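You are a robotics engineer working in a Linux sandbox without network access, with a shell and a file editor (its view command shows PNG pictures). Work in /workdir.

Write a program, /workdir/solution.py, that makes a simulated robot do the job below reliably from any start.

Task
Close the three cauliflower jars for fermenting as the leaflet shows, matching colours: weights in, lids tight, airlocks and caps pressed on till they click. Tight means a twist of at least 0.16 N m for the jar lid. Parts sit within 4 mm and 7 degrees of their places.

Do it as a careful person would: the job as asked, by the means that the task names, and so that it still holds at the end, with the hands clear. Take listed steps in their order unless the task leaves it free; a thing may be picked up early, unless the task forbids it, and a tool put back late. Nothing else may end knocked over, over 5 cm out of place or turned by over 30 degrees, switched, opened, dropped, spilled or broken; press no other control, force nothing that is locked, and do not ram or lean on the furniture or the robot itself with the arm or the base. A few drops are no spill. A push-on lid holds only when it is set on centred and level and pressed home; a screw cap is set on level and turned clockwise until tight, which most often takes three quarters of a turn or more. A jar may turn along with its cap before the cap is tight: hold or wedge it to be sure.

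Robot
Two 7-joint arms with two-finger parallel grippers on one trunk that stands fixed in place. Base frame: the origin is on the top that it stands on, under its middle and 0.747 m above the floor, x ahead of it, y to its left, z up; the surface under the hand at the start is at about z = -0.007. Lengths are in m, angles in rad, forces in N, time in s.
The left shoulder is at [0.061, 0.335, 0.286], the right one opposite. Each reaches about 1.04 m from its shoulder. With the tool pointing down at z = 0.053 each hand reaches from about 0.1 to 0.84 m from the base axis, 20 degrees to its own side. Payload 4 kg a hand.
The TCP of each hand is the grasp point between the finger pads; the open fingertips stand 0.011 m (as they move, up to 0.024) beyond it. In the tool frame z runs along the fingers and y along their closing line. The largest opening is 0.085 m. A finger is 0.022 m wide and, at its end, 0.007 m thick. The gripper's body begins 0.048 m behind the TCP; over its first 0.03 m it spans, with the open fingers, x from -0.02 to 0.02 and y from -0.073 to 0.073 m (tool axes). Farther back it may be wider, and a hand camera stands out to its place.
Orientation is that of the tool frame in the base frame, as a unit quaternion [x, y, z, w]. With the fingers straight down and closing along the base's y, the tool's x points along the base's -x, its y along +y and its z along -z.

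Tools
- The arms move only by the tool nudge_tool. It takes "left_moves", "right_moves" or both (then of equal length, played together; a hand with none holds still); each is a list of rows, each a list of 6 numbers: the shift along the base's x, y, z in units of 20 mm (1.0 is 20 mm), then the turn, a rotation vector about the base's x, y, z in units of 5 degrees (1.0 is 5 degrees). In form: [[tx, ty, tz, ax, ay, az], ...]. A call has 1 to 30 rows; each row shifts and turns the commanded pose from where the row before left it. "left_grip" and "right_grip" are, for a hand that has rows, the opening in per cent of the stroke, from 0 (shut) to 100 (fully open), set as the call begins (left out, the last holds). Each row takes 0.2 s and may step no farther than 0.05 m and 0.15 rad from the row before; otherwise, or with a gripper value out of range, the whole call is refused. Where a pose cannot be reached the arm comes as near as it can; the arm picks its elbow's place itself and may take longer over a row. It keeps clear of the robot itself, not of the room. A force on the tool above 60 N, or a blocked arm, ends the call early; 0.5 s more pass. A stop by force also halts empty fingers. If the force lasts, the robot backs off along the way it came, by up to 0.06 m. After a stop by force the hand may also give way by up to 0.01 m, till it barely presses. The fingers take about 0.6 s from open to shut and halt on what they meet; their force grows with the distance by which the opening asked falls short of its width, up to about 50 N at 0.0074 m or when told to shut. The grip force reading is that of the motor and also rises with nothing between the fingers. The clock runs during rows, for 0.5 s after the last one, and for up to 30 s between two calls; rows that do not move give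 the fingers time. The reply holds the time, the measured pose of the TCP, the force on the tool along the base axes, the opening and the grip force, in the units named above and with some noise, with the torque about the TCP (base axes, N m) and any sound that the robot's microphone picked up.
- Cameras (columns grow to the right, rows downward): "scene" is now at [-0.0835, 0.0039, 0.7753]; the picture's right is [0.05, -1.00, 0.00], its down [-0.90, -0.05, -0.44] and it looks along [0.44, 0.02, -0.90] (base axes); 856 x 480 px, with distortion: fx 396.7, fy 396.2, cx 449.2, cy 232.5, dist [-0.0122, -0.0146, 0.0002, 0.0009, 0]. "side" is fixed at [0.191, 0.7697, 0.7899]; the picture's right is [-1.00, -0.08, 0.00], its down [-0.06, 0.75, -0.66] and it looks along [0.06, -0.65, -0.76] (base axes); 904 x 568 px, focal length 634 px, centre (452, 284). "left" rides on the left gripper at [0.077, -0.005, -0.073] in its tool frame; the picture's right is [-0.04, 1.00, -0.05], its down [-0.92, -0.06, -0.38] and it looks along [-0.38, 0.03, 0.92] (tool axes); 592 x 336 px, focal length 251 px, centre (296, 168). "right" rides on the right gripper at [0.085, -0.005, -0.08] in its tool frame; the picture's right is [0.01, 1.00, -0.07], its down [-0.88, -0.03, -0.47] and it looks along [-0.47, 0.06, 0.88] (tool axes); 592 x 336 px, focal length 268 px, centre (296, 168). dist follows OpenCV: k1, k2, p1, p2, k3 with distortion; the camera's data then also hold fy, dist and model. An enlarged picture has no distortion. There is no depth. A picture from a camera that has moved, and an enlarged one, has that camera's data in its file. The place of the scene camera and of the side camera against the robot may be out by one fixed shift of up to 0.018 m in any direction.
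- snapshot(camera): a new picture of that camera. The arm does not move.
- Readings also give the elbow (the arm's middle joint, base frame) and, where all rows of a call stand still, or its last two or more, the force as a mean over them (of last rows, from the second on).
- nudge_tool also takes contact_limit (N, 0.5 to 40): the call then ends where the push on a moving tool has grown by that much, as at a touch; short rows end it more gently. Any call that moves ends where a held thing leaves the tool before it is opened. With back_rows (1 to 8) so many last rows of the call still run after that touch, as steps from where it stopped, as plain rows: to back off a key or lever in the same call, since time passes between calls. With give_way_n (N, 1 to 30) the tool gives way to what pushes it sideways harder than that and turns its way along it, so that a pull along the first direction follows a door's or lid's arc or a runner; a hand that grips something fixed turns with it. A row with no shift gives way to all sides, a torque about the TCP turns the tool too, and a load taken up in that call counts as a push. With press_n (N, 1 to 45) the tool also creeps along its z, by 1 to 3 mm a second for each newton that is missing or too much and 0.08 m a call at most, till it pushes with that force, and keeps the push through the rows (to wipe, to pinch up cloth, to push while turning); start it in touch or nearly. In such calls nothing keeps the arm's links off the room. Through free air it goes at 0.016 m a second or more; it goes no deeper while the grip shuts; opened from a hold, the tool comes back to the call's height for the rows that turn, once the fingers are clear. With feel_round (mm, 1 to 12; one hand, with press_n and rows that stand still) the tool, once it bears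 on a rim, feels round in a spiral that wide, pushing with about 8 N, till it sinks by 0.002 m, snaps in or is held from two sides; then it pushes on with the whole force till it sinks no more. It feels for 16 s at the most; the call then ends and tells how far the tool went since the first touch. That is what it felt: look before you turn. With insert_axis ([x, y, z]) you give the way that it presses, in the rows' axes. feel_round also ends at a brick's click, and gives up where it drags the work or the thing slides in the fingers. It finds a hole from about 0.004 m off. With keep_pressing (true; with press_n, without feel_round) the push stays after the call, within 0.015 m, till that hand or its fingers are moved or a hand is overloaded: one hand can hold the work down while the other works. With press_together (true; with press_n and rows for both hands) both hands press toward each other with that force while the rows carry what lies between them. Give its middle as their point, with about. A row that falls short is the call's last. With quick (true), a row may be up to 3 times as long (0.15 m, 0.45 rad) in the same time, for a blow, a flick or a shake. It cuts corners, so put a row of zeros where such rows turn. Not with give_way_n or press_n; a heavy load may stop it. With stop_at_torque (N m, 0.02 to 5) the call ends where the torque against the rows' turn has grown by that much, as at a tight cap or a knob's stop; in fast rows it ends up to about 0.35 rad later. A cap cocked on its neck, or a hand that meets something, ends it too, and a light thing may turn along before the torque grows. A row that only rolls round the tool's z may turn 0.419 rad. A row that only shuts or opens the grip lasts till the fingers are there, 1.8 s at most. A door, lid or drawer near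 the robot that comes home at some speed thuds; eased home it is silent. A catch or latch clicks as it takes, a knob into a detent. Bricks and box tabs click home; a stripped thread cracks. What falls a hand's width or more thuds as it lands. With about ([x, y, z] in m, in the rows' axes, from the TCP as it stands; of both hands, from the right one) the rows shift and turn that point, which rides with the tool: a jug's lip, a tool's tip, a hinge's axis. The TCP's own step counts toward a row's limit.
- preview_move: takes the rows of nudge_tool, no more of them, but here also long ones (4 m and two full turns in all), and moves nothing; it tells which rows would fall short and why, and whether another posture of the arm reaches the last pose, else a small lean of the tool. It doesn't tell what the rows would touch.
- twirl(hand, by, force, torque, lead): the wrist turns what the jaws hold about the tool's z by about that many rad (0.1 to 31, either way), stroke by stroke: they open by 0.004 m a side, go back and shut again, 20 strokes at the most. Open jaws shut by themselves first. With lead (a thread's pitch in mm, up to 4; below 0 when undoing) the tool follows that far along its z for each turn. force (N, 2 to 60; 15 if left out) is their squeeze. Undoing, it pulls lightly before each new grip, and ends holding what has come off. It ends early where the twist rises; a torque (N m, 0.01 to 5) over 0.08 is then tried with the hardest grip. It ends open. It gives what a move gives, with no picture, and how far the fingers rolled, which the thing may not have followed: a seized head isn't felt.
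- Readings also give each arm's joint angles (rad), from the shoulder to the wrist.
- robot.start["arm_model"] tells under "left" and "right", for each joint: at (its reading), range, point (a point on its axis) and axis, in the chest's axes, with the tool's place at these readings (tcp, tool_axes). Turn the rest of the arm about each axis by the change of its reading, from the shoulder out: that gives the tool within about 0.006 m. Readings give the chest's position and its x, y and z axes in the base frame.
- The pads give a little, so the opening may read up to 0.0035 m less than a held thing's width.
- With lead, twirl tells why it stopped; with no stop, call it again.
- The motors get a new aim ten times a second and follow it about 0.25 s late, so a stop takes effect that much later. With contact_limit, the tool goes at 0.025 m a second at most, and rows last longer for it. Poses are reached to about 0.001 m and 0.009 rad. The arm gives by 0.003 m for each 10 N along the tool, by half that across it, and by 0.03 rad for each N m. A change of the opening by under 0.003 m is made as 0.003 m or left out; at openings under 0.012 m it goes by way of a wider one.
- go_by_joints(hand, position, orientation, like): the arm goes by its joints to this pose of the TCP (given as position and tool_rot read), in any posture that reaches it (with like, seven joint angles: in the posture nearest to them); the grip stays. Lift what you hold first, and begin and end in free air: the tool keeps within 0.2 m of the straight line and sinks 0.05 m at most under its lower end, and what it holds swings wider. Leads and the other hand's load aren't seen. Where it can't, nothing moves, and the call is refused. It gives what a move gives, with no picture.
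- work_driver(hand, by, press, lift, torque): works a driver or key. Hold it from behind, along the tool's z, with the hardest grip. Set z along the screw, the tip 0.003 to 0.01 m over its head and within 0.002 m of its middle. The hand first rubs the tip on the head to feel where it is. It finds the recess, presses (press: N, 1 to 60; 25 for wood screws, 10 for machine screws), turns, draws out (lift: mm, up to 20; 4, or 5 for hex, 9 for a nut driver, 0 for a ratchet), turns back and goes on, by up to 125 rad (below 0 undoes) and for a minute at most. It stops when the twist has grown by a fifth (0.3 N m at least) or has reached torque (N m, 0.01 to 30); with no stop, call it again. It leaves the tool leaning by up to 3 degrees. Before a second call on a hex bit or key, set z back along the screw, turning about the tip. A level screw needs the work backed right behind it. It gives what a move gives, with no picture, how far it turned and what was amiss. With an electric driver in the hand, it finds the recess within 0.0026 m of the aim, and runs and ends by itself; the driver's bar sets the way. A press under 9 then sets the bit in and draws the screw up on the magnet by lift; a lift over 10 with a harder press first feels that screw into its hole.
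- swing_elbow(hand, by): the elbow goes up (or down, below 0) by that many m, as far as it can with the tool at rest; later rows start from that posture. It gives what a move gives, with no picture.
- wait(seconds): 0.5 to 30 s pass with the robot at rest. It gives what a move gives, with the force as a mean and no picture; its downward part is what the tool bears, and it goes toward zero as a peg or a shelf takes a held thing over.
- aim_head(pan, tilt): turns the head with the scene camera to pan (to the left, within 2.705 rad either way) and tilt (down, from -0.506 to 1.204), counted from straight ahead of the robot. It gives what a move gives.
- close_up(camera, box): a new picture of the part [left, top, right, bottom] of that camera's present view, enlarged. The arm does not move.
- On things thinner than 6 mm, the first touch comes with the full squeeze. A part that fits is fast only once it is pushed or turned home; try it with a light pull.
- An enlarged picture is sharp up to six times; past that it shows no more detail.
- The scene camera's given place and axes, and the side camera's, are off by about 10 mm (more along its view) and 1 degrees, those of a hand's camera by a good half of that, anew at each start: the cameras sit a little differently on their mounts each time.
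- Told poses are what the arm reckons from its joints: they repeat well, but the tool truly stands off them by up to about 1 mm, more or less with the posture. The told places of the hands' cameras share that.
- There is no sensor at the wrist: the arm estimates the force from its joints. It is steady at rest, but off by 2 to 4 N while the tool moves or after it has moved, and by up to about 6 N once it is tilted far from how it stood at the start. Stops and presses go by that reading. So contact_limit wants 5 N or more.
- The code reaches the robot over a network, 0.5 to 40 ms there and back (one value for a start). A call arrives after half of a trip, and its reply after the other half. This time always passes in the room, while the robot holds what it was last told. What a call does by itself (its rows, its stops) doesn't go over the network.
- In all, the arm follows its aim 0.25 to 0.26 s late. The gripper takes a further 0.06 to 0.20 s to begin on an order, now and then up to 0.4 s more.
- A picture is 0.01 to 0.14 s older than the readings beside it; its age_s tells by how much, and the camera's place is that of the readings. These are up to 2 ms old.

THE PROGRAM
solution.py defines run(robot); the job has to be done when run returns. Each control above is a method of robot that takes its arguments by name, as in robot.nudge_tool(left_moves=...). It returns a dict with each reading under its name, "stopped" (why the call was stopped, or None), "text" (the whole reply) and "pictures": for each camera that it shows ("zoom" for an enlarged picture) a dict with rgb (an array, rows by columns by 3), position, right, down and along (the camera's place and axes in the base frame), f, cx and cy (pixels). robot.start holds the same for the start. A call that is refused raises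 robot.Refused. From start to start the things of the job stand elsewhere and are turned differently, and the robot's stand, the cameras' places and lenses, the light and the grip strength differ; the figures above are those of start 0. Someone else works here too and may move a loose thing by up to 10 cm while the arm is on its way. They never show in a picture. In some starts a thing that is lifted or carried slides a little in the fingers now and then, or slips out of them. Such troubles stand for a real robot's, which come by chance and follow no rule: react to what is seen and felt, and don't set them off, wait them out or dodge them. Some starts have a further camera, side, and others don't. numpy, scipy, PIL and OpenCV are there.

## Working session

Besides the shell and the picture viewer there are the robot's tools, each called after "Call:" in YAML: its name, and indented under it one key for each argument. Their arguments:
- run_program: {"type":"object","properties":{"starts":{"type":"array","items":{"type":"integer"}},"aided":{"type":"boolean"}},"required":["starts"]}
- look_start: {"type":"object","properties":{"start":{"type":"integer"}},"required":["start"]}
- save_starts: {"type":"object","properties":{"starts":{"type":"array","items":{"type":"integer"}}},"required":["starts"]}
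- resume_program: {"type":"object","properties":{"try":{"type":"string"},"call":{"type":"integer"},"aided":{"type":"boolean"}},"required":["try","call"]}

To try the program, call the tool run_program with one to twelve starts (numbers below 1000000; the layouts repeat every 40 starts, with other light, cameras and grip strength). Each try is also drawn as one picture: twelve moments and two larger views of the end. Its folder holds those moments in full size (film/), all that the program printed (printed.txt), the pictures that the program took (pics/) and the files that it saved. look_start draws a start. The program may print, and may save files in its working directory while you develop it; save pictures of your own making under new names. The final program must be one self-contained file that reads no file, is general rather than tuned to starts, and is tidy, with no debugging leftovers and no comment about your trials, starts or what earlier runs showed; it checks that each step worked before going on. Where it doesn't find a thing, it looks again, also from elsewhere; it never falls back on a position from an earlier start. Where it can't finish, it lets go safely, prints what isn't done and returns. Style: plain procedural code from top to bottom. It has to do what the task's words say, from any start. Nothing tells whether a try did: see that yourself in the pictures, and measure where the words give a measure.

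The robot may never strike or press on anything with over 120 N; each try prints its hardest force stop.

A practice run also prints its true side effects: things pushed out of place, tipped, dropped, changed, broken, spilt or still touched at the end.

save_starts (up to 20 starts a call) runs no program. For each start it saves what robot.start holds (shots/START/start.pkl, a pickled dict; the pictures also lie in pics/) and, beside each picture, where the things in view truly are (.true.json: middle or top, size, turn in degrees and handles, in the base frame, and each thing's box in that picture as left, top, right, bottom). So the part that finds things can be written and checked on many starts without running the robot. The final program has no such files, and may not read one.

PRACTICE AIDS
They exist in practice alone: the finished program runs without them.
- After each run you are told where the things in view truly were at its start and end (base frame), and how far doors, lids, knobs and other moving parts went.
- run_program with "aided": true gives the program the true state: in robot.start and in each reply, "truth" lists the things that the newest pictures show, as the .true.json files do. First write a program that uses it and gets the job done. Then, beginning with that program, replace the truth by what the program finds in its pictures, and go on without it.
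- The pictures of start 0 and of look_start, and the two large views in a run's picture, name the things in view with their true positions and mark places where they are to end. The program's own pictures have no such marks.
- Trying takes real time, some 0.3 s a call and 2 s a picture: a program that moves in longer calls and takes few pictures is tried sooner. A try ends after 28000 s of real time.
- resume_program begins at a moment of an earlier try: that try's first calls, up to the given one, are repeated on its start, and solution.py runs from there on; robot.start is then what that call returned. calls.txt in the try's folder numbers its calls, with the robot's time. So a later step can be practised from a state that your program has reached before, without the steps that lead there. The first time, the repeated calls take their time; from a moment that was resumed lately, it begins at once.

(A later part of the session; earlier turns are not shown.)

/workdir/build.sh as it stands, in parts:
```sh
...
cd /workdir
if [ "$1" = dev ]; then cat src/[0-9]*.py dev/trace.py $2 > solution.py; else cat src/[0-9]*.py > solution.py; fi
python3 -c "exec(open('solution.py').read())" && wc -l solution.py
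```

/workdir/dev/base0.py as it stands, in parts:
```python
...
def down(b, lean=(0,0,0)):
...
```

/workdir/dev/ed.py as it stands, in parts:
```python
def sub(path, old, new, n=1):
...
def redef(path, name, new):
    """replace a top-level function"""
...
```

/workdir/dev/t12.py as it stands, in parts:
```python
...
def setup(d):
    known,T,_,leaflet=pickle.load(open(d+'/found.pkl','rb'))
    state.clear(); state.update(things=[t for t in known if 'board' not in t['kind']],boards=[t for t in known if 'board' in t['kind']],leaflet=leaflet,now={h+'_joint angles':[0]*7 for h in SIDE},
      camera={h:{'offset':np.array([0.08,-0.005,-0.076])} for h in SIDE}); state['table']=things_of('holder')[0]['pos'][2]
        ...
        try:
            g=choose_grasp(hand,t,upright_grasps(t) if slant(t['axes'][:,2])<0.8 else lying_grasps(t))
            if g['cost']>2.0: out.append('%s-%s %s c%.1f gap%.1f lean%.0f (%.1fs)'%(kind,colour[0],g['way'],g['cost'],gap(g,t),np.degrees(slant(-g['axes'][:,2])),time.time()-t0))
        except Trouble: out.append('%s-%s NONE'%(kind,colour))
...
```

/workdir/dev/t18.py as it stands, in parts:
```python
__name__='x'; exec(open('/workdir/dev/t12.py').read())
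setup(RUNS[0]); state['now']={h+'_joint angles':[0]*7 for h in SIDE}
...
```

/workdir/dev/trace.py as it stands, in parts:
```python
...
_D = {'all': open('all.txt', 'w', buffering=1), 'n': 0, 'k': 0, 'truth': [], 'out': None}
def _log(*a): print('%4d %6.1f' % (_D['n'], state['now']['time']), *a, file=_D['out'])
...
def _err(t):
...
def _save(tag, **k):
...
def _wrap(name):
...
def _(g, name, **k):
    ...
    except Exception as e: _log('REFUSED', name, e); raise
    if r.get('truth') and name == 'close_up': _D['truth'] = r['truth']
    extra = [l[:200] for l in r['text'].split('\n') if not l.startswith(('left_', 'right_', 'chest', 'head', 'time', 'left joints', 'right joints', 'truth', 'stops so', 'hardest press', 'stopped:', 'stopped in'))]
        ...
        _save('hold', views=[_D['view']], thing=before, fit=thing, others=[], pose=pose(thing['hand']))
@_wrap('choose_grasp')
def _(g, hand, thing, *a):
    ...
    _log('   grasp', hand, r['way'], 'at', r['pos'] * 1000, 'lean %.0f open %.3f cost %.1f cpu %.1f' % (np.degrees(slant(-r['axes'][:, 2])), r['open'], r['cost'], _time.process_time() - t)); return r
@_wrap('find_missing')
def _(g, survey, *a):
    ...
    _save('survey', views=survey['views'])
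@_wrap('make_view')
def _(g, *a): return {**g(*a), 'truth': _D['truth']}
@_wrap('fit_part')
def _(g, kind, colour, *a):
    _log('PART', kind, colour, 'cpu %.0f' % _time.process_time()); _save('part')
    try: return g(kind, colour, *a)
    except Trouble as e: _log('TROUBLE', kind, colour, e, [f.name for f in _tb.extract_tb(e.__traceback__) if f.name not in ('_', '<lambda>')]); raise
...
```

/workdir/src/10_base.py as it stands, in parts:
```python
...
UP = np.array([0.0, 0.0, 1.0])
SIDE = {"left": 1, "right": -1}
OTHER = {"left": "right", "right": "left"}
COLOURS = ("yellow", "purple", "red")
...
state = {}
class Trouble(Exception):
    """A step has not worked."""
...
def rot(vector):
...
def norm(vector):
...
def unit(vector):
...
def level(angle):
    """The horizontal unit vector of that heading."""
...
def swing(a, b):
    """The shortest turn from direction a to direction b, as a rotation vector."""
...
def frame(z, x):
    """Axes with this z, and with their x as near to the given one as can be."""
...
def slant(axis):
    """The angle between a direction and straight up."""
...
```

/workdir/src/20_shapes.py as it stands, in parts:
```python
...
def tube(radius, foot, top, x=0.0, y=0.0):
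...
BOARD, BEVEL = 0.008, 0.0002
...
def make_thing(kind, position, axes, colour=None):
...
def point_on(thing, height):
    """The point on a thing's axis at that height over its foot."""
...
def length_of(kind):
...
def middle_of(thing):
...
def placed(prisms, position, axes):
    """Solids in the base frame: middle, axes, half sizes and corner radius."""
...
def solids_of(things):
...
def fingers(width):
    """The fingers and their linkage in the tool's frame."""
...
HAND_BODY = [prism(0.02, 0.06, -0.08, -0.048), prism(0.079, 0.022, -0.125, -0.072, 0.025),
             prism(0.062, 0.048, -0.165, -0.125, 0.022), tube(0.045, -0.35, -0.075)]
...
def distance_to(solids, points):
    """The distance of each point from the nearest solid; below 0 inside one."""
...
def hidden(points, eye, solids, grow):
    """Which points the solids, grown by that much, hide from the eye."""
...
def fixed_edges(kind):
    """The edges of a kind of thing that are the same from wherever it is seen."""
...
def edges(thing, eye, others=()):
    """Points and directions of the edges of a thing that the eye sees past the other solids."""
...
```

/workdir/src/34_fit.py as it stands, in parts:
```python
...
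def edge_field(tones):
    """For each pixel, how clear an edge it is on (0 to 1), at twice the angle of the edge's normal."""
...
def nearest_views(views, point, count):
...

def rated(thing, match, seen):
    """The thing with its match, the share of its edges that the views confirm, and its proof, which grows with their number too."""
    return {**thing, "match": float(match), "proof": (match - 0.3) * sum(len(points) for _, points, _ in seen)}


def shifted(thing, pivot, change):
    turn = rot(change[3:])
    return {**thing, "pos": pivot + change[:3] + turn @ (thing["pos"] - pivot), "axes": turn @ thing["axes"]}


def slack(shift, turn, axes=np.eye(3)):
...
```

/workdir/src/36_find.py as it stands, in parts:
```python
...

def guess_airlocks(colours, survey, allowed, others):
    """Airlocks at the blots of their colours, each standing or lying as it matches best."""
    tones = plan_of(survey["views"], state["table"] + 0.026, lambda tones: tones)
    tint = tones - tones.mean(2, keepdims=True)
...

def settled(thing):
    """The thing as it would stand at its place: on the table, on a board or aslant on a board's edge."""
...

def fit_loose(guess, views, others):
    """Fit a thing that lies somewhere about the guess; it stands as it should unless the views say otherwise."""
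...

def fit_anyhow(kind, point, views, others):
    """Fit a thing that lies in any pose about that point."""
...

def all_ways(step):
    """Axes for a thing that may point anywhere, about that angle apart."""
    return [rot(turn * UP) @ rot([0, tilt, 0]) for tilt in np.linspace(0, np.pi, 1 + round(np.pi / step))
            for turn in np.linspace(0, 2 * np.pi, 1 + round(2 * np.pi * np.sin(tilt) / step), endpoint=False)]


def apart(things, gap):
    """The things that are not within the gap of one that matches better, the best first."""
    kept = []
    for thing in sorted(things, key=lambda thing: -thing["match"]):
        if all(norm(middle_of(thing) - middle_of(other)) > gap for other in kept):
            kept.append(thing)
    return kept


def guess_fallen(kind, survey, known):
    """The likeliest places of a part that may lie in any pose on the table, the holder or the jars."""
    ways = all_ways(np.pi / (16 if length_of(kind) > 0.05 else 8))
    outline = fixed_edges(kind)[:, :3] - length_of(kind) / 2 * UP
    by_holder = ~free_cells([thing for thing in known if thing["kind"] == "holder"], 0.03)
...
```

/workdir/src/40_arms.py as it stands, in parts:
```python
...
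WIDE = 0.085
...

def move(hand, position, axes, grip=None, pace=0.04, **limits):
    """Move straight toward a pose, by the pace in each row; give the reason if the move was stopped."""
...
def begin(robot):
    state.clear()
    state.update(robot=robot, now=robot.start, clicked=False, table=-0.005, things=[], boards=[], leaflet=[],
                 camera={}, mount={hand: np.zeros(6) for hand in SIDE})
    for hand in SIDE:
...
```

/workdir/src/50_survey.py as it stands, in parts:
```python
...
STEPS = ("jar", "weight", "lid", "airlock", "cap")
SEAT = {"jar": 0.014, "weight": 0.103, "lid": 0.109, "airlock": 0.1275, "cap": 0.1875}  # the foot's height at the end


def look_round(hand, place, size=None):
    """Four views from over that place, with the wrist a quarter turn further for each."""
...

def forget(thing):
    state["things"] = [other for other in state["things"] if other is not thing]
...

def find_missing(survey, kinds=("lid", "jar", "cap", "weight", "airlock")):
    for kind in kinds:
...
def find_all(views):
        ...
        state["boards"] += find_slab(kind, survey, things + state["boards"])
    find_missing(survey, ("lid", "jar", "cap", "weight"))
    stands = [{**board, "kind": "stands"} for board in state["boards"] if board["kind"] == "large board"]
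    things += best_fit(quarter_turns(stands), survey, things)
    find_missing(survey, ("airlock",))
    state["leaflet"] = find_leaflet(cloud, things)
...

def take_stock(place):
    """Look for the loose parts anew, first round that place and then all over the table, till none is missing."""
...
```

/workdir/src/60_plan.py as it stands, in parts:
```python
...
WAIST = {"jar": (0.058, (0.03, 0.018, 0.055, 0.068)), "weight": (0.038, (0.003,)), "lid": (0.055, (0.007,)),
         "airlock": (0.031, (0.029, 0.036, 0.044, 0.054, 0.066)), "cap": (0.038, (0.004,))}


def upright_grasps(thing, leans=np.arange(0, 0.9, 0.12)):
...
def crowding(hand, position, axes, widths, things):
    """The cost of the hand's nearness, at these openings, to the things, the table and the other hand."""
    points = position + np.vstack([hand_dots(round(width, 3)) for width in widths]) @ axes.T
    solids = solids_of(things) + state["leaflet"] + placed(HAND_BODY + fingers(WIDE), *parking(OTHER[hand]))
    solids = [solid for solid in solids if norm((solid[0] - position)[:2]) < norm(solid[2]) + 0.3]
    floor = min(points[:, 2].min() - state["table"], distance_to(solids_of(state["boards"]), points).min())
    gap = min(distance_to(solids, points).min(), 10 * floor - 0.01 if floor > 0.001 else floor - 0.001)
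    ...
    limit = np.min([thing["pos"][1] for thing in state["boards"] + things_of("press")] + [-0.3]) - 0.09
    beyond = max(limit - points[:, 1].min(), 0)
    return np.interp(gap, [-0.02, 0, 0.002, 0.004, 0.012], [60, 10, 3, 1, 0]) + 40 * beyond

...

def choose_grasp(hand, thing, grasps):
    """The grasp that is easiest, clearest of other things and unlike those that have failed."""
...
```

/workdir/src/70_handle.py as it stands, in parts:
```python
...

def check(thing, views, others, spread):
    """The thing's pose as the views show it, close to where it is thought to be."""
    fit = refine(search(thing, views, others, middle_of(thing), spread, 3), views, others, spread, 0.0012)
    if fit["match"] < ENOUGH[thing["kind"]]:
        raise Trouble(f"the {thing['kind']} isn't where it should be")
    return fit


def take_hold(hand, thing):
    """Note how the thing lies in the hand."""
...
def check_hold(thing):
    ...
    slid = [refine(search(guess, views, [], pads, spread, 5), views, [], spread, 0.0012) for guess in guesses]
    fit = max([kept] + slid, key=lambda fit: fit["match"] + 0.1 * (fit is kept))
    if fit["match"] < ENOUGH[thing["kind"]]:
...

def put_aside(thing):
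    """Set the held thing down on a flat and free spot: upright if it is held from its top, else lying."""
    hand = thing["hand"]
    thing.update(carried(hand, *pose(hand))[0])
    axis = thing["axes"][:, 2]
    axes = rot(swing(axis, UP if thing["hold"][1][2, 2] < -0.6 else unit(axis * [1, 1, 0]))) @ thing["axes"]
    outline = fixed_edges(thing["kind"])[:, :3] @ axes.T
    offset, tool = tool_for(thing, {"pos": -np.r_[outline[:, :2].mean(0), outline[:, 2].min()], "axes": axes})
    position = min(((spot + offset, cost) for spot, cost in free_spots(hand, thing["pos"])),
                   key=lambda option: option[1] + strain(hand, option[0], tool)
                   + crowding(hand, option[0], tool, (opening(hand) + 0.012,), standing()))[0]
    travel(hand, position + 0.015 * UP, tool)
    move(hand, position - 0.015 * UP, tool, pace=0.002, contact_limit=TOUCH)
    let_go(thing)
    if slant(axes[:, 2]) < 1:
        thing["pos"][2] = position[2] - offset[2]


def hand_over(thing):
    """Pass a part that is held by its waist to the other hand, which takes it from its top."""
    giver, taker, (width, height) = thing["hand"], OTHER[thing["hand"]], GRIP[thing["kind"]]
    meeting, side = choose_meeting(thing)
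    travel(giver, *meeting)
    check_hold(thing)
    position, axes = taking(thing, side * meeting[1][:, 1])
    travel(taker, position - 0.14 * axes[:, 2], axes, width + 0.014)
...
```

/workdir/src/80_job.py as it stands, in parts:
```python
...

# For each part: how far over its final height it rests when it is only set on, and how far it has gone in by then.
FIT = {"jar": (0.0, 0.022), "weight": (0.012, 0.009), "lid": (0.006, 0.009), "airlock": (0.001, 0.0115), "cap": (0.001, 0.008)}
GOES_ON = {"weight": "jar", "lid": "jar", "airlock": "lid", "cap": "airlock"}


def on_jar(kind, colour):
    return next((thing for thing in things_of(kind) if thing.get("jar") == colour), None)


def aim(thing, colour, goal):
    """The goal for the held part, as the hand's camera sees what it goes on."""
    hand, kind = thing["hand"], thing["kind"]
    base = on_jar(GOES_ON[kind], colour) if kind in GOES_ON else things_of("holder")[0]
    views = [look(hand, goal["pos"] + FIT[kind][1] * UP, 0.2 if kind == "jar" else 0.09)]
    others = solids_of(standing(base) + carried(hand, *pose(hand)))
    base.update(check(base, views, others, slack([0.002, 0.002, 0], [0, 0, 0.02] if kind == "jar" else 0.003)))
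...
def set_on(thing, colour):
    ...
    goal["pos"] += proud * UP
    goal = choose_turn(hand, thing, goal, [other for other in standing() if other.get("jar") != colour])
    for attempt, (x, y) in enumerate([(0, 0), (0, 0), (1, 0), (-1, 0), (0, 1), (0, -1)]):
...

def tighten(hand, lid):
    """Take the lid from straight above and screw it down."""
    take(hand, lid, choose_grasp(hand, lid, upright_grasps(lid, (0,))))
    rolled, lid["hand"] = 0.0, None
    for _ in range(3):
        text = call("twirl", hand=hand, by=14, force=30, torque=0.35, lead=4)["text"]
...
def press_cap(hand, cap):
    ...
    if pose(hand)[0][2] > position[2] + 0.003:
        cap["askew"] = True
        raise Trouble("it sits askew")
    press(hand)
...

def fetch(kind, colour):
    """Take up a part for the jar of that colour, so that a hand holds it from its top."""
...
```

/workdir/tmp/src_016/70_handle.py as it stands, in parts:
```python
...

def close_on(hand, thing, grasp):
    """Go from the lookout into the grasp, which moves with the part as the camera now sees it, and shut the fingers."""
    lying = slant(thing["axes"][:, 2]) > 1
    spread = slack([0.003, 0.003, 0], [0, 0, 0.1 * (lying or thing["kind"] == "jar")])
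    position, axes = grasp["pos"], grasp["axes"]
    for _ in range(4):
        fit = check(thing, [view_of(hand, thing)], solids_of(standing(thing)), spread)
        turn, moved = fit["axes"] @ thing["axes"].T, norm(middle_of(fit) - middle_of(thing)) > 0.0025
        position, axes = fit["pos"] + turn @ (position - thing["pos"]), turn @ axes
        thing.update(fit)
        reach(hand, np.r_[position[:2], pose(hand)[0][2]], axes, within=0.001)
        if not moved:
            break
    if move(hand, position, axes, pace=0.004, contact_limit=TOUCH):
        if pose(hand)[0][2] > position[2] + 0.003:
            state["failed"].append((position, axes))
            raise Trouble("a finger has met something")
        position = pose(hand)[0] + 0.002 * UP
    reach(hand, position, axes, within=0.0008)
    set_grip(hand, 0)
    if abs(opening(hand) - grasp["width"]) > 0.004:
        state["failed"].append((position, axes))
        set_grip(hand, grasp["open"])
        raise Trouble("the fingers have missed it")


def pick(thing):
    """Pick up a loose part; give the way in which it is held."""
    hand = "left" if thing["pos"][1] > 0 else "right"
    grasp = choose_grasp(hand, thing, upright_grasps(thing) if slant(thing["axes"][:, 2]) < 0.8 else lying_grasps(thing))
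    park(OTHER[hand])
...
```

View /workdir/tmp/a.png

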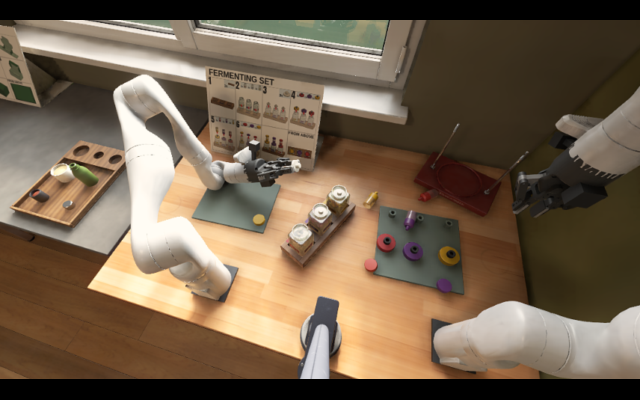

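```bash
cd /workdir && python3 - <<'E'
exec(open('dev/ed.py').read())
f='34_fit.py'
redef(f,'rated','''
def rated(thing, match, seen):
    """The thing with its match, the share of its edges that the views confirm, and with the count of these edges."""
    return {**thing, "match": float(match), "count": sum(len(points) for _, points, _ in seen)}


def proof(thing, favour=0.0):
    """How much speaks for a pose: of two that match alike, the one that explains more edges is the better."""
    return (thing["match"] + favour - 0.3) * thing["count"]
''')
f='36_find.py'
for n in ('fit_anyhow','all_ways','apart','guess_fallen'): redef(f,n,'')
s=open('src/'+f).read().rstrip('\n')+'\n'; open('src/'+f,'w').write(s)
sub(f,'''def guess_airlocks(colours, survey, allowed, others):
    """Airlocks at the blots of their colours, each standing or lying as it matches best."""
''','''def all_ways(step):
    """Axes for a thing that may point anywhere, about that angle apart."""
    return [rot(turn * UP) @ rot([0, tilt, 0]) for tilt in np.linspace(0, np.pi, 1 + round(np.pi / step))
            for turn in np.linspace(0, 2 * np.pi, 1 + round(2 * np.pi * np.sin(tilt) / step), endpoint=False)]


def apart(things, gap):
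    """The things that are not within the gap of one before them."""
    kept = []
    for thing in things:
        if all(norm(middle_of(thing) - middle_of(other)) > gap for other in kept):
            kept.append(thing)
    return kept


def guess_airlocks(colours, survey, known):
    """Airlocks at the blots of their colours, each standing or lying as it matches best."""
    allowed, others = free_cells([thing for thing in known if thing["kind"] != "stands"], 0.004), solids_of(known)
''')
sub(f,'''def settled(thing):''','''def guess_resting(kind, colours, survey, known):
    """The likeliest places of parts that rest on the table or the boards as they are laid out."""
    if kind == "airlock":
        return guess_airlocks(colours, survey, known)
    poses = [pose for floor in (0, BOARD) for pose in turned(floor + length_of(kind) / 2, 90, 10 if kind == "jar" else 90)]
    return sweep(kind, poses, survey, free_cells(known, 0.01), len(colours) + (4 if kind == "cap" else 2))


def guess_fallen(kind, colours, survey, known):
    """The likeliest places of parts that lie in any pose on the table, the holder or the jars."""
    ways = all_ways(np.pi / (16 if length_of(kind) > 0.05 else 8))
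    outline = fixed_edges(kind)[:, :3] - length_of(kind) / 2 * UP
    by_holder = ~free_cells([thing for thing in known if thing["kind"] == "holder"], 0.03)
    guesses = []
    for height in np.arange(0.029, 0.1, 0.008) if kind == "jar" else np.arange(0.007, 0.17, 0.008):
        poses = [(height, axes) for axes in ways if height + (outline @ axes[2]).min() > -0.004]
        gaps = distance_to(solids_of(known), np.dstack([PLAN, np.full(CELLS, state["table"] + height)]))
        guesses += sweep(kind, poses, survey, (gaps > 0.006) & (by_holder | (height < 0.035 + length_of(kind) / 4)), 6)
    return apart(sorted(guesses, key=lambda guess: -guess["match"]), 0.012)[:20 * len(colours)]


def settled(thing):''')
redef(f,'fit_loose','''
def fit_free(guess, views, others):
    """Fit a thing whose pose is about that of the guess."""
    spread = slack(0.003, [0.1, 0.1, 0.2 * (guess["kind"] == "jar")], guess["axes"])
    rough = search(guess, views, others, point_on(guess, 0.7 * length_of(guess["kind"])), spread, 5)
    return refine(rough, views, others, slack(0.005, 0.15))


def fit_loose(guess, views, others):
    """Fit a loose thing; it stands as it should unless the views say otherwise."""
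    views = nearest_views(views, middle_of(guess), 8)
    fits = [fit_free(guess, views, others)]
    if guess["kind"] != "airlock" and slant(fits[0]["axes"][:, 2]) < 0.8:
        for thing in settled(fits[0]):
            tilt = 0.01 * (slant(thing["axes"][:, 2]) > 0.04)
            fits.append(refine(thing, views, others, slack([0.005, 0.005, 0], [tilt, tilt, 0.2])))
    return max(fits, key=lambda thing: thing["match"] - 0.06 * (thing is fits[0]))


def fit_anyhow(guess, views, others):
    """Fit a thing that lies about the guess's place and may point anywhere."""
    kind, trials = guess["kind"], []
    for height, axes in itertools.product(length_of(kind) * np.array([0.3, 0.5]), all_ways(np.pi / 8)):
        pivot, spread = point_on(guess, height), slack(0.004, [0.1, 0.1, 0.15 * (kind == "jar")], axes)
        trials.append(search(make_thing(kind, pivot - height * axes[:, 2], axes), views, others, pivot, spread, 2))
    return max((fit_loose(trial, views, others) for trial in sorted(trials, key=proof)[-10:] + [guess]), key=proof)
''')
redef(f,'find','''
def confirmed(guesses, views, known):
    """The things that the views show at these guesses besides the known things, the surest first."""
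    others = solids_of(known)
    fits = sorted((fit_loose(guess, views, others) for guess in guesses), key=lambda thing: -thing["match"])
    return apart([thing for thing in fits if thing["match"] > ENOUGH[thing["kind"]]
                  and middle_of(thing)[2] > state["table"] and distance_to(others, middle_of(thing)) > 0.004
                  and len(nearest_views(views, middle_of(thing), 2)) == 2], 0.028)


def coloured(things, colours, views, known):
    """Those of the things that have these colours, one for each colour at most."""
    shades = [shade_of(thing, views, solids_of(known + things[:k] + things[k + 1:])) for k, thing in enumerate(things)]
    # The labels on the glass are small and pale, so the jars are only compared with one another.
    misfit = np.reshape([-0.1 * np.log(shade) @ unit(TINTS[colour]) if thing["kind"] == "jar" else min(unlike(colour, shade), 2)
                         for thing, shade in zip(things, shades) for colour in colours], (len(things), len(colours)))
    pairs = linear_sum_assignment((misfit.T - [thing["match"] for thing in things]).T)
    return [{**things[i], "colour": colours[k]} for i, k in zip(*pairs) if misfit[i, k] < 1]
''')
f='50_survey.py'
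redef(f,'find_missing','''
def find_parts(kind, survey):
    known, views = standing(), survey["views"]
    found = confirmed(guess_resting(kind, missing(kind), survey, known), views, known)
    state["things"] += coloured(found, missing(kind), views, known)
''')
sub(f,'''    find_missing(survey, ("lid", "jar", "cap", "weight"))
''','''    for kind in ("lid", "jar", "cap", "weight"):
        find_parts(kind, survey)
''')
sub(f,'find_missing(survey, ("airlock",))','find_parts("airlock", survey)')
sub(f,'''height at the end
''','''height at the end
# For each part: how far over its final height it is let go or first rests, and how far it has gone in by then.
FIT = {"jar": (0.0, 0.022), "weight": (0.012, 0.009), "lid": (0.006, 0.009), "airlock": (0.001, 0.0115), "cap": (0.001, 0.008)}
''')
sub(f,'''def forget(thing):''','''def on_jar(kind, colour):
    """The part of that kind that has been set in its place for the jar of that colour, if any."""
    return next((thing for thing in things_of(kind) if thing.get("jar") == colour), None)


def loose_parts():
    return [thing for thing in standing() if thing["kind"] in STEPS and not thing.get("jar")]


def forget(thing):''')
redef(f,'take_stock','''
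def hand_for(place):
    """The hand that works at that place; the other one makes way."""
    hand = "left" if place[1] > 0 else "right"
    park(OTHER[hand])
    return hand


def look_closely(guess):
    """Confirm a part and its pose in enlarged views from all round, and see whether it sits in its final place."""
    kind, place = guess["kind"], middle_of(guess)
    views = look_round(hand_for(place), place, 0.08 + length_of(kind))
    fit = fit_anyhow(guess, views, solids_of(standing()))
    for thing in coloured([fit] * (fit["match"] > ENOUGH[kind] + 0.1), missing(kind), views, standing()):
        state["things"].append(thing)
        if thing["colour"] and slant(thing["axes"][:, 2]) < 0.13:
            off = thing["pos"] - seat(kind, thing["colour"])["pos"]
            if norm(off[:2]) < 0.006 and -0.003 < off[2] < FIT[kind][0] + 0.003:
                thing["jar"] = thing["colour"]


def weight_in(hand, jar):
    """Look into a jar: a weight in it shows its outline and is smooth, where the florets are rough."""
    position = point_on(jar, 0.175)
    axes = frame(-UP, pose(hand)[1][:, 0]) if norm(pose(hand)[0] - position) < 0.04 else pointing_down(hand, position, 0)
    (reach if norm(pose(hand)[0] - position) < 0.04 else travel)(hand, position - 0.04 * axes[:, 0], axes)
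    views = [look(hand, point_on(jar, 0.11), 0.09)]
    jar.update(check(jar, views, [], slack([0.002, 0.002, 0], 0.003)))
    weight = make_thing("weight", point_on(jar, SEAT["weight"] - SEAT["jar"]), jar["axes"])
    spots = np.array([[point_on(weight, 0.0075) + radius * level(k * np.pi / 12) for k in range(24)] for radius in (0.003, 0.0105, 0.013)])
    roughness = np.median(norm(sample(edge_field(views[0]["tones"]), project(views[0], spots))))
    return search(weight, views, [], weight["pos"], slack(0.001, 0.02))["match"] - 2 * roughness > 0.14


def find_again(kind, guesses, views, tried):
    """Look closely at the best guesses that the views confirm, but for those at places already tried."""
    for fit in confirmed(guesses, views, standing())[:6]:
        if coloured([fit], missing(kind), views, standing()) and all(norm(middle_of(fit) - place) > 0.015 for place in tried):
            tried.append(middle_of(fit))
            look_closely(fit)


def take_stock(kind, place):
    """Look over the loose parts anew, first round that place and then all over the table, till none of that kind is missing."""
    views, tried = [], {kind: [] for kind in STEPS}
    for place in [place] + sorted([(0.34, 0.33), (0.34, -0.3), (0.36, 0.03)], key=lambda other: abs(other[1] - place[1])):
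        views += look_round(hand_for(place), place)
        survey = {"views": views}
        follow_holder(survey)
        for thing in [thing for thing in loose_parts() if len(nearest_views(views, middle_of(thing), 3)) == 3]:
            fit = fit_loose(thing, views, solids_of(standing(thing)))
            if fit["match"] < ENOUGH[thing["kind"]] or norm(middle_of(fit) - middle_of(thing)) > 0.005:
                forget(thing)
        for lost in filter(missing, STEPS):
            find_again(lost, guess_resting(lost, missing(lost), survey, standing()), views, tried[lost])
        if missing(kind):
            find_again(kind, guess_fallen(kind, missing(kind), survey, standing()), views, tried[kind])
        for jar in [jar for jar in things_of("jar") if jar.get("jar") and not on_jar("weight", jar["jar"])]:
            if kind == "weight" and missing(kind) and len(views) == 4 and weight_in(hand_for(jar["pos"]), jar):
                state["things"].append({**seat(kind, jar["jar"]), "jar": jar["jar"]})
        if not missing(kind):
            return
''')
f='60_plan.py'
sub(f,'''    beyond = max(limit - points[:, 1].min(), 0)
    return np.interp(gap, [-0.02, 0, 0.002, 0.004, 0.012], [60, 10, 3, 1, 0]) + 40 * beyond''','''    beyond = max(limit - points[:, 1].min(), points[:, 0].max() - 0.61)
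    return np.interp(gap, [-0.002, 0, 0.002, 0.004, 0.012], [HOPELESS, 10, 3, 1, 0]) + np.interp(beyond, [0, 0.06, 0.12], [0, 2.5, HOPELESS])''')
sub(f,'''    solids = solids_of(things) + state["leaflet"] + placed(HAND_BODY + fingers(WIDE), *parking(OTHER[hand]))
''','''    solids = solids_of(things) + state["leaflet"] + placed(HAND_BODY + fingers(WIDE), *parking(OTHER[hand]))
    solids += placed([tube(0.055, -0.29, 0.05)], shoulder(hand), np.eye(3))
''')
sub(f,'the table and the other hand."""','the table and the robot."""')
sub(f,'''"cap": (0.038, (0.004,))}
''','''"cap": (0.038, (0.004,))}
HOPELESS = 20  # the cost from which a grasp isn't tried
''')
redef(f,'choose_grasp','''
def choose_grasp(hand, thing, grasps, things):
    """The grasp that is easiest, clearest of the things and unlike those that have failed."""
    options = []
    for grasp in grasps:
        failed = sum(3 * abs(grasp["axes"][:, 1] @ axes[:, 1]) ** 8 * np.exp(-norm(grasp["pos"] - at) / 0.015)
                     for at, axes in state["failed"])
        cost = grasp["cost"] + strain(hand, grasp["pos"], grasp["axes"]) + failed
        options += [{**grasp, "open": min(grasp["width"] + gap, WIDE), "cost": cost + extra} for gap, extra in ((0.016, 0), (0.008, 0.5))]
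    best = {"cost": HOPELESS}
    for grasp in sorted(options, key=lambda grasp: grasp["cost"]):
        if grasp["cost"] >= best["cost"]:
            break
        grasp["cost"] += crowding(hand, grasp["pos"], grasp["axes"], (grasp["width"], grasp["open"]), things)
        if grasp["cost"] < best["cost"]:
            eye = eye_of(hand, lookout(thing, grasp), grasp["axes"])
            grasp["cost"] += 4 * hidden(edges(thing, eye)[0], eye, solids_of(things), 0.0).mean()
            best = min(best, grasp, key=lambda grasp: grasp["cost"])
    return best
''')
redef(f,'under','''
def in_the_way(hand, thing, cost):
    """The loose parts that keep the hand from a grasp of the thing at much less than that cost."""
    grasp = choose_grasp(hand, thing, grasps_of(thing), standing(*loose_parts()))
    if grasp["cost"] > cost - 8:
        return []
    points = bulk(hand, grasp["pos"], grasp["axes"], grasp["open"])
    return [other for other in loose_parts() if other is not thing and distance_to(solids_of([other]), points).min() < 0.004]


def beside(colour):
    """The things that are not part of the jar of that colour."""
    return [thing for thing in standing() if thing.get("jar") != colour]
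''')
sub('40_arms.py','leaflet=[],\n','leaflet=[], failed=[],\n')
sub('40_arms.py','pace=0.04','pace=0.022')
f='70_handle.py'
redef(f,'check','')
open('src/36_find.py','a').write('''

def check(thing, views, others, spread):
    """The thing's pose as the views show it, close to where it is thought to be."""
    fit = refine(search(thing, views, others, middle_of(thing), spread, 3), views, others, spread, 0.0012)
    if fit["match"] < ENOUGH[thing["kind"]]:
        raise Trouble(f"the {thing['kind']} isn't where it should be")
    return fit
''')
sub(f,'''    fit = max([kept] + slid, key=lambda fit: fit["match"] + 0.1 * (fit is kept))''','''    fit = max([kept] + slid, key=lambda fit: proof(fit, 0.08 * (fit is kept) - 0.2 * norm(fit["axes"][:, 2] - thing["axes"][:, 2])))''')
redef(f,'take','''
def close_on(hand, thing, grasp):
    """Go by the lookout into the grasp, which moves with the part as the camera now sees it, and shut the fingers."""
    if grasp["cost"] >= HOPELESS:
        raise Trouble("there is no room for the fingers")
    travel(hand, lookout(thing, grasp), grasp["axes"], grasp["open"])
    spread = slack([0.003, 0.003, 0], [0, 0, 0.1 * (slant(thing["axes"][:, 2]) > 0.6 or thing["kind"] == "jar")])
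    position, axes, expected = grasp["pos"], grasp["axes"], middle_of(thing)
    for _ in range(4):
        fit = check(thing, [view_of(hand, thing)], solids_of(standing(thing)), spread)
        if norm(middle_of(fit) - expected) > 0.008:
            raise Trouble("it has been moved")
        turn, moved = fit["axes"] @ thing["axes"].T, norm(middle_of(fit) - middle_of(thing)) > 0.0025
        position, axes = fit["pos"] + turn @ (position - thing["pos"]), turn @ axes
        thing.update(fit)
        reach(hand, np.r_[position[:2], pose(hand)[0][2]], axes, within=0.001)
        if not moved:
            break
    if move(hand, position, axes, pace=0.004, contact_limit=TOUCH):
        if pose(hand)[0][2] > position[2] + 0.003:
            state["failed"].append((position, axes))
            raise Trouble("a finger has met something")
        position = pose(hand)[0] + 0.002 * UP
    reach(hand, position, axes, within=0.0008)
    set_grip(hand, 0)
    if abs(opening(hand) - grasp["width"]) > 0.004:
        state["failed"].append((position, axes))
        set_grip(hand, grasp["open"])
        raise Trouble("the fingers have missed it")
''')
redef(f,'pick','''
def pick(thing, make_room=True):
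    """Pick up a loose part, if need be after moving others out of the way; give the way in which it is held."""
    hand = hand_for(thing["pos"])
    grasp = choose_grasp(hand, thing, grasps_of(thing), standing(thing))
    if make_room and (others := in_the_way(hand, thing, grasp["cost"])):
        for other in others:
            pick(other, False)
            put_aside(other)
        return pick(thing, False)
    close_on(hand, thing, grasp)
    take_hold(hand, thing)
    return grasp["way"]
''')
redef(f,'put_aside','''
def put_aside(thing):
    """Set the held thing down on a flat and free spot, on the side that suits the way it is held."""
    hand = thing["hand"]
    thing.update(carried(hand, *pose(hand))[0])
    axes = rot(swing(pose(hand)[1][:, 2], -UP)) @ thing["axes"]
    axis = axes[:, 2]
    axes = rot(swing(axis, unit(axis * (UP if abs(axis[2]) > 0.6 else 1 - UP)))) @ axes
    spots, options = free_spots(hand, thing["pos"]), []
    for turn in (0, 0.8, -0.8, 1.6, -1.6):
        outline = fixed_edges(thing["kind"])[:, :3] @ (rot(turn * UP) @ axes).T
        foot = -np.r_[outline[:, :2].mean(0), outline[:, 2].min()]
        offset, tool = tool_for(thing, {"pos": foot, "axes": rot(turn * UP) @ axes})
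        for spot, cost in spots:
            cost += strain(hand, spot + offset, tool) + crowding(hand, spot + offset, tool, (opening(hand) + 0.012,), standing())
            options.append((cost, spot + offset, tool, (spot + foot)[2]))
    cost, position, tool, height = min(options, key=lambda option: option[0])
    if cost >= 2 * HOPELESS:
        raise Trouble("there is no room to set it down")
    travel(hand, position + 0.025 * UP, tool)
    move(hand, position - 0.015 * UP, tool, pace=0.002, contact_limit=TOUCH)
    let_go(thing)
    if abs(axis[2]) > 0.6:
        thing["pos"][2] = height
''')
f='80_job.py'
redef(f,'on_jar','')
sub(f,'''# For each part: how far over its final height it rests when it is only set on, and how far it has gone in by then.
FIT = {"jar": (0.0, 0.022), "weight": (0.012, 0.009), "lid": (0.006, 0.009), "airlock": (0.001, 0.0115), "cap": (0.001, 0.008)}
''','')
sub(f,'[other for other in standing() if other.get("jar") != colour]','beside(colour)')
sub(f,'''def tighten(hand, lid):
    """Take the lid from straight above and screw it down."""
    take(hand, lid, choose_grasp(hand, lid, upright_grasps(lid, (0,))))
    rolled, lid["hand"] = 0.0, None
''','''def grip_in_place(hand, thing):
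    """Grip a part that sits on its jar from straight above."""
    close_on(hand, thing, choose_grasp(hand, thing, upright_grasps(thing, (0,)), beside(thing["jar"])))


def tighten(hand, lid):
    """Screw the lid down; if it jams before it has made most of a turn, undo it again."""
    grip_in_place(hand, lid)
    rolled = 0.0
''')
sub(f,'        cap["askew"] = True\n','')
s=open('src/'+f).read()
s=s[:s.index('def fetch(')]+'''def fetch(thing):
    """Take up a part so that a hand holds it from its top."""
    for _ in range(3):
        way = pick(thing)
        if way == "across":
            hand_over(thing)
        if way != "to move":
            return
        put_aside(thing)
    raise Trouble("it can't be held as it has to be")


def fit_part(thing, colour):
    """Put a part in its place for the jar of that colour, and make it fast."""
    if not thing.get("jar"):
        state["clicked"] = False
        fetch(thing)
        set_on(thing, colour)
    kind, hand, home = thing["kind"], thing.get("hand") or hand_for(thing["pos"]), seat(thing["kind"], colour)
    if kind == "airlock":
        if not thing.get("hand"):
            grip_in_place(hand, thing)
            take_hold(hand, thing)
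        press(hand)
    if thing.get("hand"):
        let_go(thing)
    thing.update(pos=np.r_[thing["pos"][:2], home["pos"][2] + FIT[kind][0]], axes=home["axes"])
    if kind == "weight" and not weight_in(hand, on_jar("jar", colour)):
        raise Trouble("it doesn't lie in the jar")
    if kind == "lid":
        tighten(hand, thing)
    if kind == "cap":
        press_cap(hand, thing)
    thing["pos"][2] = home["pos"][2]


def free_hands():
    """Set down whatever the hands hold, and forget the place of what has slipped out of them."""
    for thing in [thing for thing in state["things"] if thing.get("hand")]:
        hand = thing["hand"]
        thing.update(carried(hand, *pose(hand))[0])
        if opening(hand) < 0.006:
            forget(thing)
        elif thing.get("jar"):
            let_go(thing)
        else:
            park(OTHER[hand])
            put_aside(thing)


def part_for(kind, colour):
    """The known part of that kind for the jar of that colour, if any."""
    loose = [thing for thing in loose_parts() if thing["kind"] == kind and thing["colour"] in (colour, None)]
    return on_jar(kind, colour) or next(iter(loose), None)


def do_step(kind, colour):
    """Fit one part, looking for it anew after each trouble; tell whether it has worked."""
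    thing = None
    for _ in range(5):
        try:
            if thing:
                free_hands()
                forget(thing)
                if thing.get("jar"):
                    look_closely(thing)
            if missing(kind) and (thing or not part_for(kind, colour)):
                take_stock(kind, (thing or seat(kind, colour))["pos"])
            if not (thing := part_for(kind, colour)):
                print(f"{colour} {kind}: it isn't to be found.")
                return False
            fit_part(thing, colour)
            return True
        except Trouble as trouble:
            print(f"{colour} {kind}: {trouble}.")
    free_hands()
    return False


def run(robot):
    begin(robot)
    undone = {colour: list(STEPS) for colour in COLOURS}
    try:
        find_all(first_views())
        for kind in filter(missing, STEPS):
            take_stock(kind, (0.36, 0.2 if kind == "jar" else -0.2))
        for kind, colour in itertools.product(STEPS, COLOURS):
            if undone[colour][0] == kind and do_step(kind, colour):
                undone[colour].remove(kind)
        for hand in SIDE:
            park(hand)
    except Trouble as trouble:
        print(f"Stopped: {trouble}.")
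    for colour, steps in undone.items():
        print(f"The {colour} jar", "is not done; left to do: " + ", ".join(steps) if steps else "is closed")
'''
open('src/'+f,'w').write(s)
f='dev/trace.py'
s=open(f).read(); a=s.index("@_wrap('find_missing')"); b=s.index("@_wrap('make_view')")
s=s[:a]+'''def _merge(views): _D['truth'] = list({(t['name'], tuple(t['centre'])): t for v in views for t in v.get('truth', [])}.values())
@_wrap('find_all')
def _(g, views):
    try: g(views)
    finally: _merge(views); _save('survey', views=views)
    _log('   found', *['%s %s %s;' % (t['kind'], t['colour'], _err(t)) for t in loose_parts() if t['match'] < ENOUGH[t['kind']] + 0.04], 'missing', [(k, missing(k)) for k in STEPS if missing(k)])
@_wrap('find_again')
def _(g, kind, guesses, views, tried):
    _merge(views); _save('wide', views=views, kind=kind); _log('   again', kind, len(views), len(guesses))
    g(kind, guesses, views, tried)
@_wrap('fit_anyhow')
def _(g, guess, views, others):
    f = g(guess, views, others); _merge(views)
    _log('   near', f['kind'], (middle_of(f) * 1000).round(), 'guess m%.2f' % guess.get('match', 0), _err(f)); _save('near', views=views, thing=guess, fit=f, target={'centre': middle_of(f)}); return f
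@_wrap('weight_in')
def _(g, hand, jar):
    r = g(hand, jar); _save('in', views=[_D['view']], thing=jar, result=r)
    if not r: _log('   no weight in', jar['colour'])
    return r
'''+s[b:]
s=s.replace('''def _(g, kind, colour, *a):
    _log('PART\'''','''def _(g, thing, colour, *a):
    kind = thing['kind']
    _log('PART\'''').replace("try: return g(kind, colour, *a)","try: return g(thing, colour, *a)")
a=s.index("@_wrap('choose_grasp')"); b=s.index("def _merge")
s=s[:a]+'''@_wrap('close_on')
def _(g, hand, thing, r):
    if 'pos' in r: _log('   grasp', thing['kind'], hand, r['way'], 'at', (r['pos'] * 1000).round(), 'lean %.0f open %.3f cost %.1f' % (np.degrees(slant(-r['axes'][:, 2])), r['open'], r['cost']))
    return g(hand, thing, r)
'''+s[b:]
s=s.replace("if r.get('truth') and name == 'close_up': _D['truth'] = r['truth']","if name == 'close_up': _D['truth'] = r.get('truth') or []")
open(f,'w').write(s)
s=open('dev/t12.py').read()
s=s.replace("leaflet=leaflet,","leaflet=leaflet,failed=[],").replace("upright_grasps(t) if slant(t['axes'][:,2])<0.8 else lying_grasps(t))","grasps_of(t),standing(t))\n            if 'pos' not in g: raise Trouble").replace("g['cost']>2.0","g['cost']>3.0")
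open('dev/t12.py','w').write(s)
E
./build.sh dev dev/x_drop.py; export OMP_NUM_THREADS=1; (python3 dev/t4.py 0 & python3 dev/t4.py 1; wait); python3 dev/t5.py | grep -E "MISS|COLOUR|match" | head -12; python3 dev/t12.py
```

```text
1767 solution.py
holder 20 match [0.82 0.83 0.83 0.83 0.86 0.89]
jar 60 match [0.42 0.43 0.47 0.49 0.61 0.73]
weight 60 match [0.43 0.63 0.67 0.68 0.78 0.86]
lid 60 match [0.78 0.79 0.83 0.85 0.9  0.94]
airlock 60 match [0.39 0.4  0.4  0.41 0.52 0.77]
cap 60 match [0.75 0.77 0.8  0.83 0.9  0.95]
small board 20 match [0.44 0.51 0.59 0.62 0.67 0.8 ]
large board 20 match [0.64 0.71 0.71 0.71 0.76 0.85]
stands 20 match [0.28 0.37 0.4  0.46 0.62 0.72]
press 20 match [0.53 0.54 0.56 0.56 0.59 0.68]
_start0 
_start1 airlock-y to move c3.3 gap17.5 lean0 (0.9s) | airlock-p to move c4.9 gap9.9 lean14 (1.0s)
_start2 airlock-y to move c4.6 gap6.3 lean0 (1.2s) | airlock-r to move c3.4 gap12.5 lean1 (0.5s)
_start3 airlock-p to move c3.4 gap14.1 lean0 (0.6s)
_start4 airlock-y to move c3.4 gap24.0 lean0 (0.9s)
_start5 airlock-y across c3.8 gap2.5 lean15 (0.7s) | airlock-p to move c3.7 gap11.4 lean2 (0.5s)
_start6 
_start7 
_start8 airlock-y to move c3.4 gap18.8 lean1 (0.8s) | airlock-p across c3.1 gap4.7 lean15 (0.4s) | airlock-r to move c3.4 gap13.8 lean0 (0.5s)
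_start9 airlock-r to move c3.5 gap22.8 lean1 (0.4s)
start10 airlock-p to move c4.3 gap7.6 lean0 (1.0s) | airlock-r to move c4.2 gap12.6 lean14 (1.0s)
start11 
start12 airlock-p to move c3.6 gap12.3 lean1 (0.5s)
start13 airlock-r to move c4.3 gap8.0 lean0 (0.6s)
start14 airlock-y to move c3.5 gap13.4 lean1 (0.5s) | airlock-r to move c4.4 gap9.8 lean0 (0.5s)
start15 airlock-y to move c3.5 gap12.3 lean2 (0.5s)
start16 
start17 
start18 airlock-p to move c3.3 gap22.3 lean1 (0.8s) | airlock-r to move c4.8 gap9.3 lean14 (0.6s)
start19 airlock-r to move c3.4 gap21.3 lean1 (0.4s)
```

```bash
cd /workdir && ls && cat build.sh && wc -l src/*.py && ls runs | tail -8
```

```text
all.txt
build.sh
dev
pics
runs
shots
solution.py
src
start0
tmp
tools_truth.py
#!/bin/sh
# build.sh [dev]: joins the sources into solution.py
cd /workdir
if [ "$1" = dev ]; then cat src/[0-9]*.py dev/trace.py $2 > solution.py; else cat src/[0-9]*.py > solution.py; fi
python3 -c "exec(open('solution.py').read())" && wc -l solution.py
   84 src/10_base.py
  183 src/20_shapes.py
   37 src/30_view.py
   91 src/32_calib.py
  110 src/34_fit.py
   41 src/35_colour.py
  242 src/36_find.py
  174 src/40_arms.py
  171 src/50_survey.py
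  160 src/60_plan.py
  155 src/70_handle.py
  195 src/80_job.py
 1643 total
016_start8
016_start9
017_start13
017_start14
017_start16
017_start17
017_start18
017_start19
```

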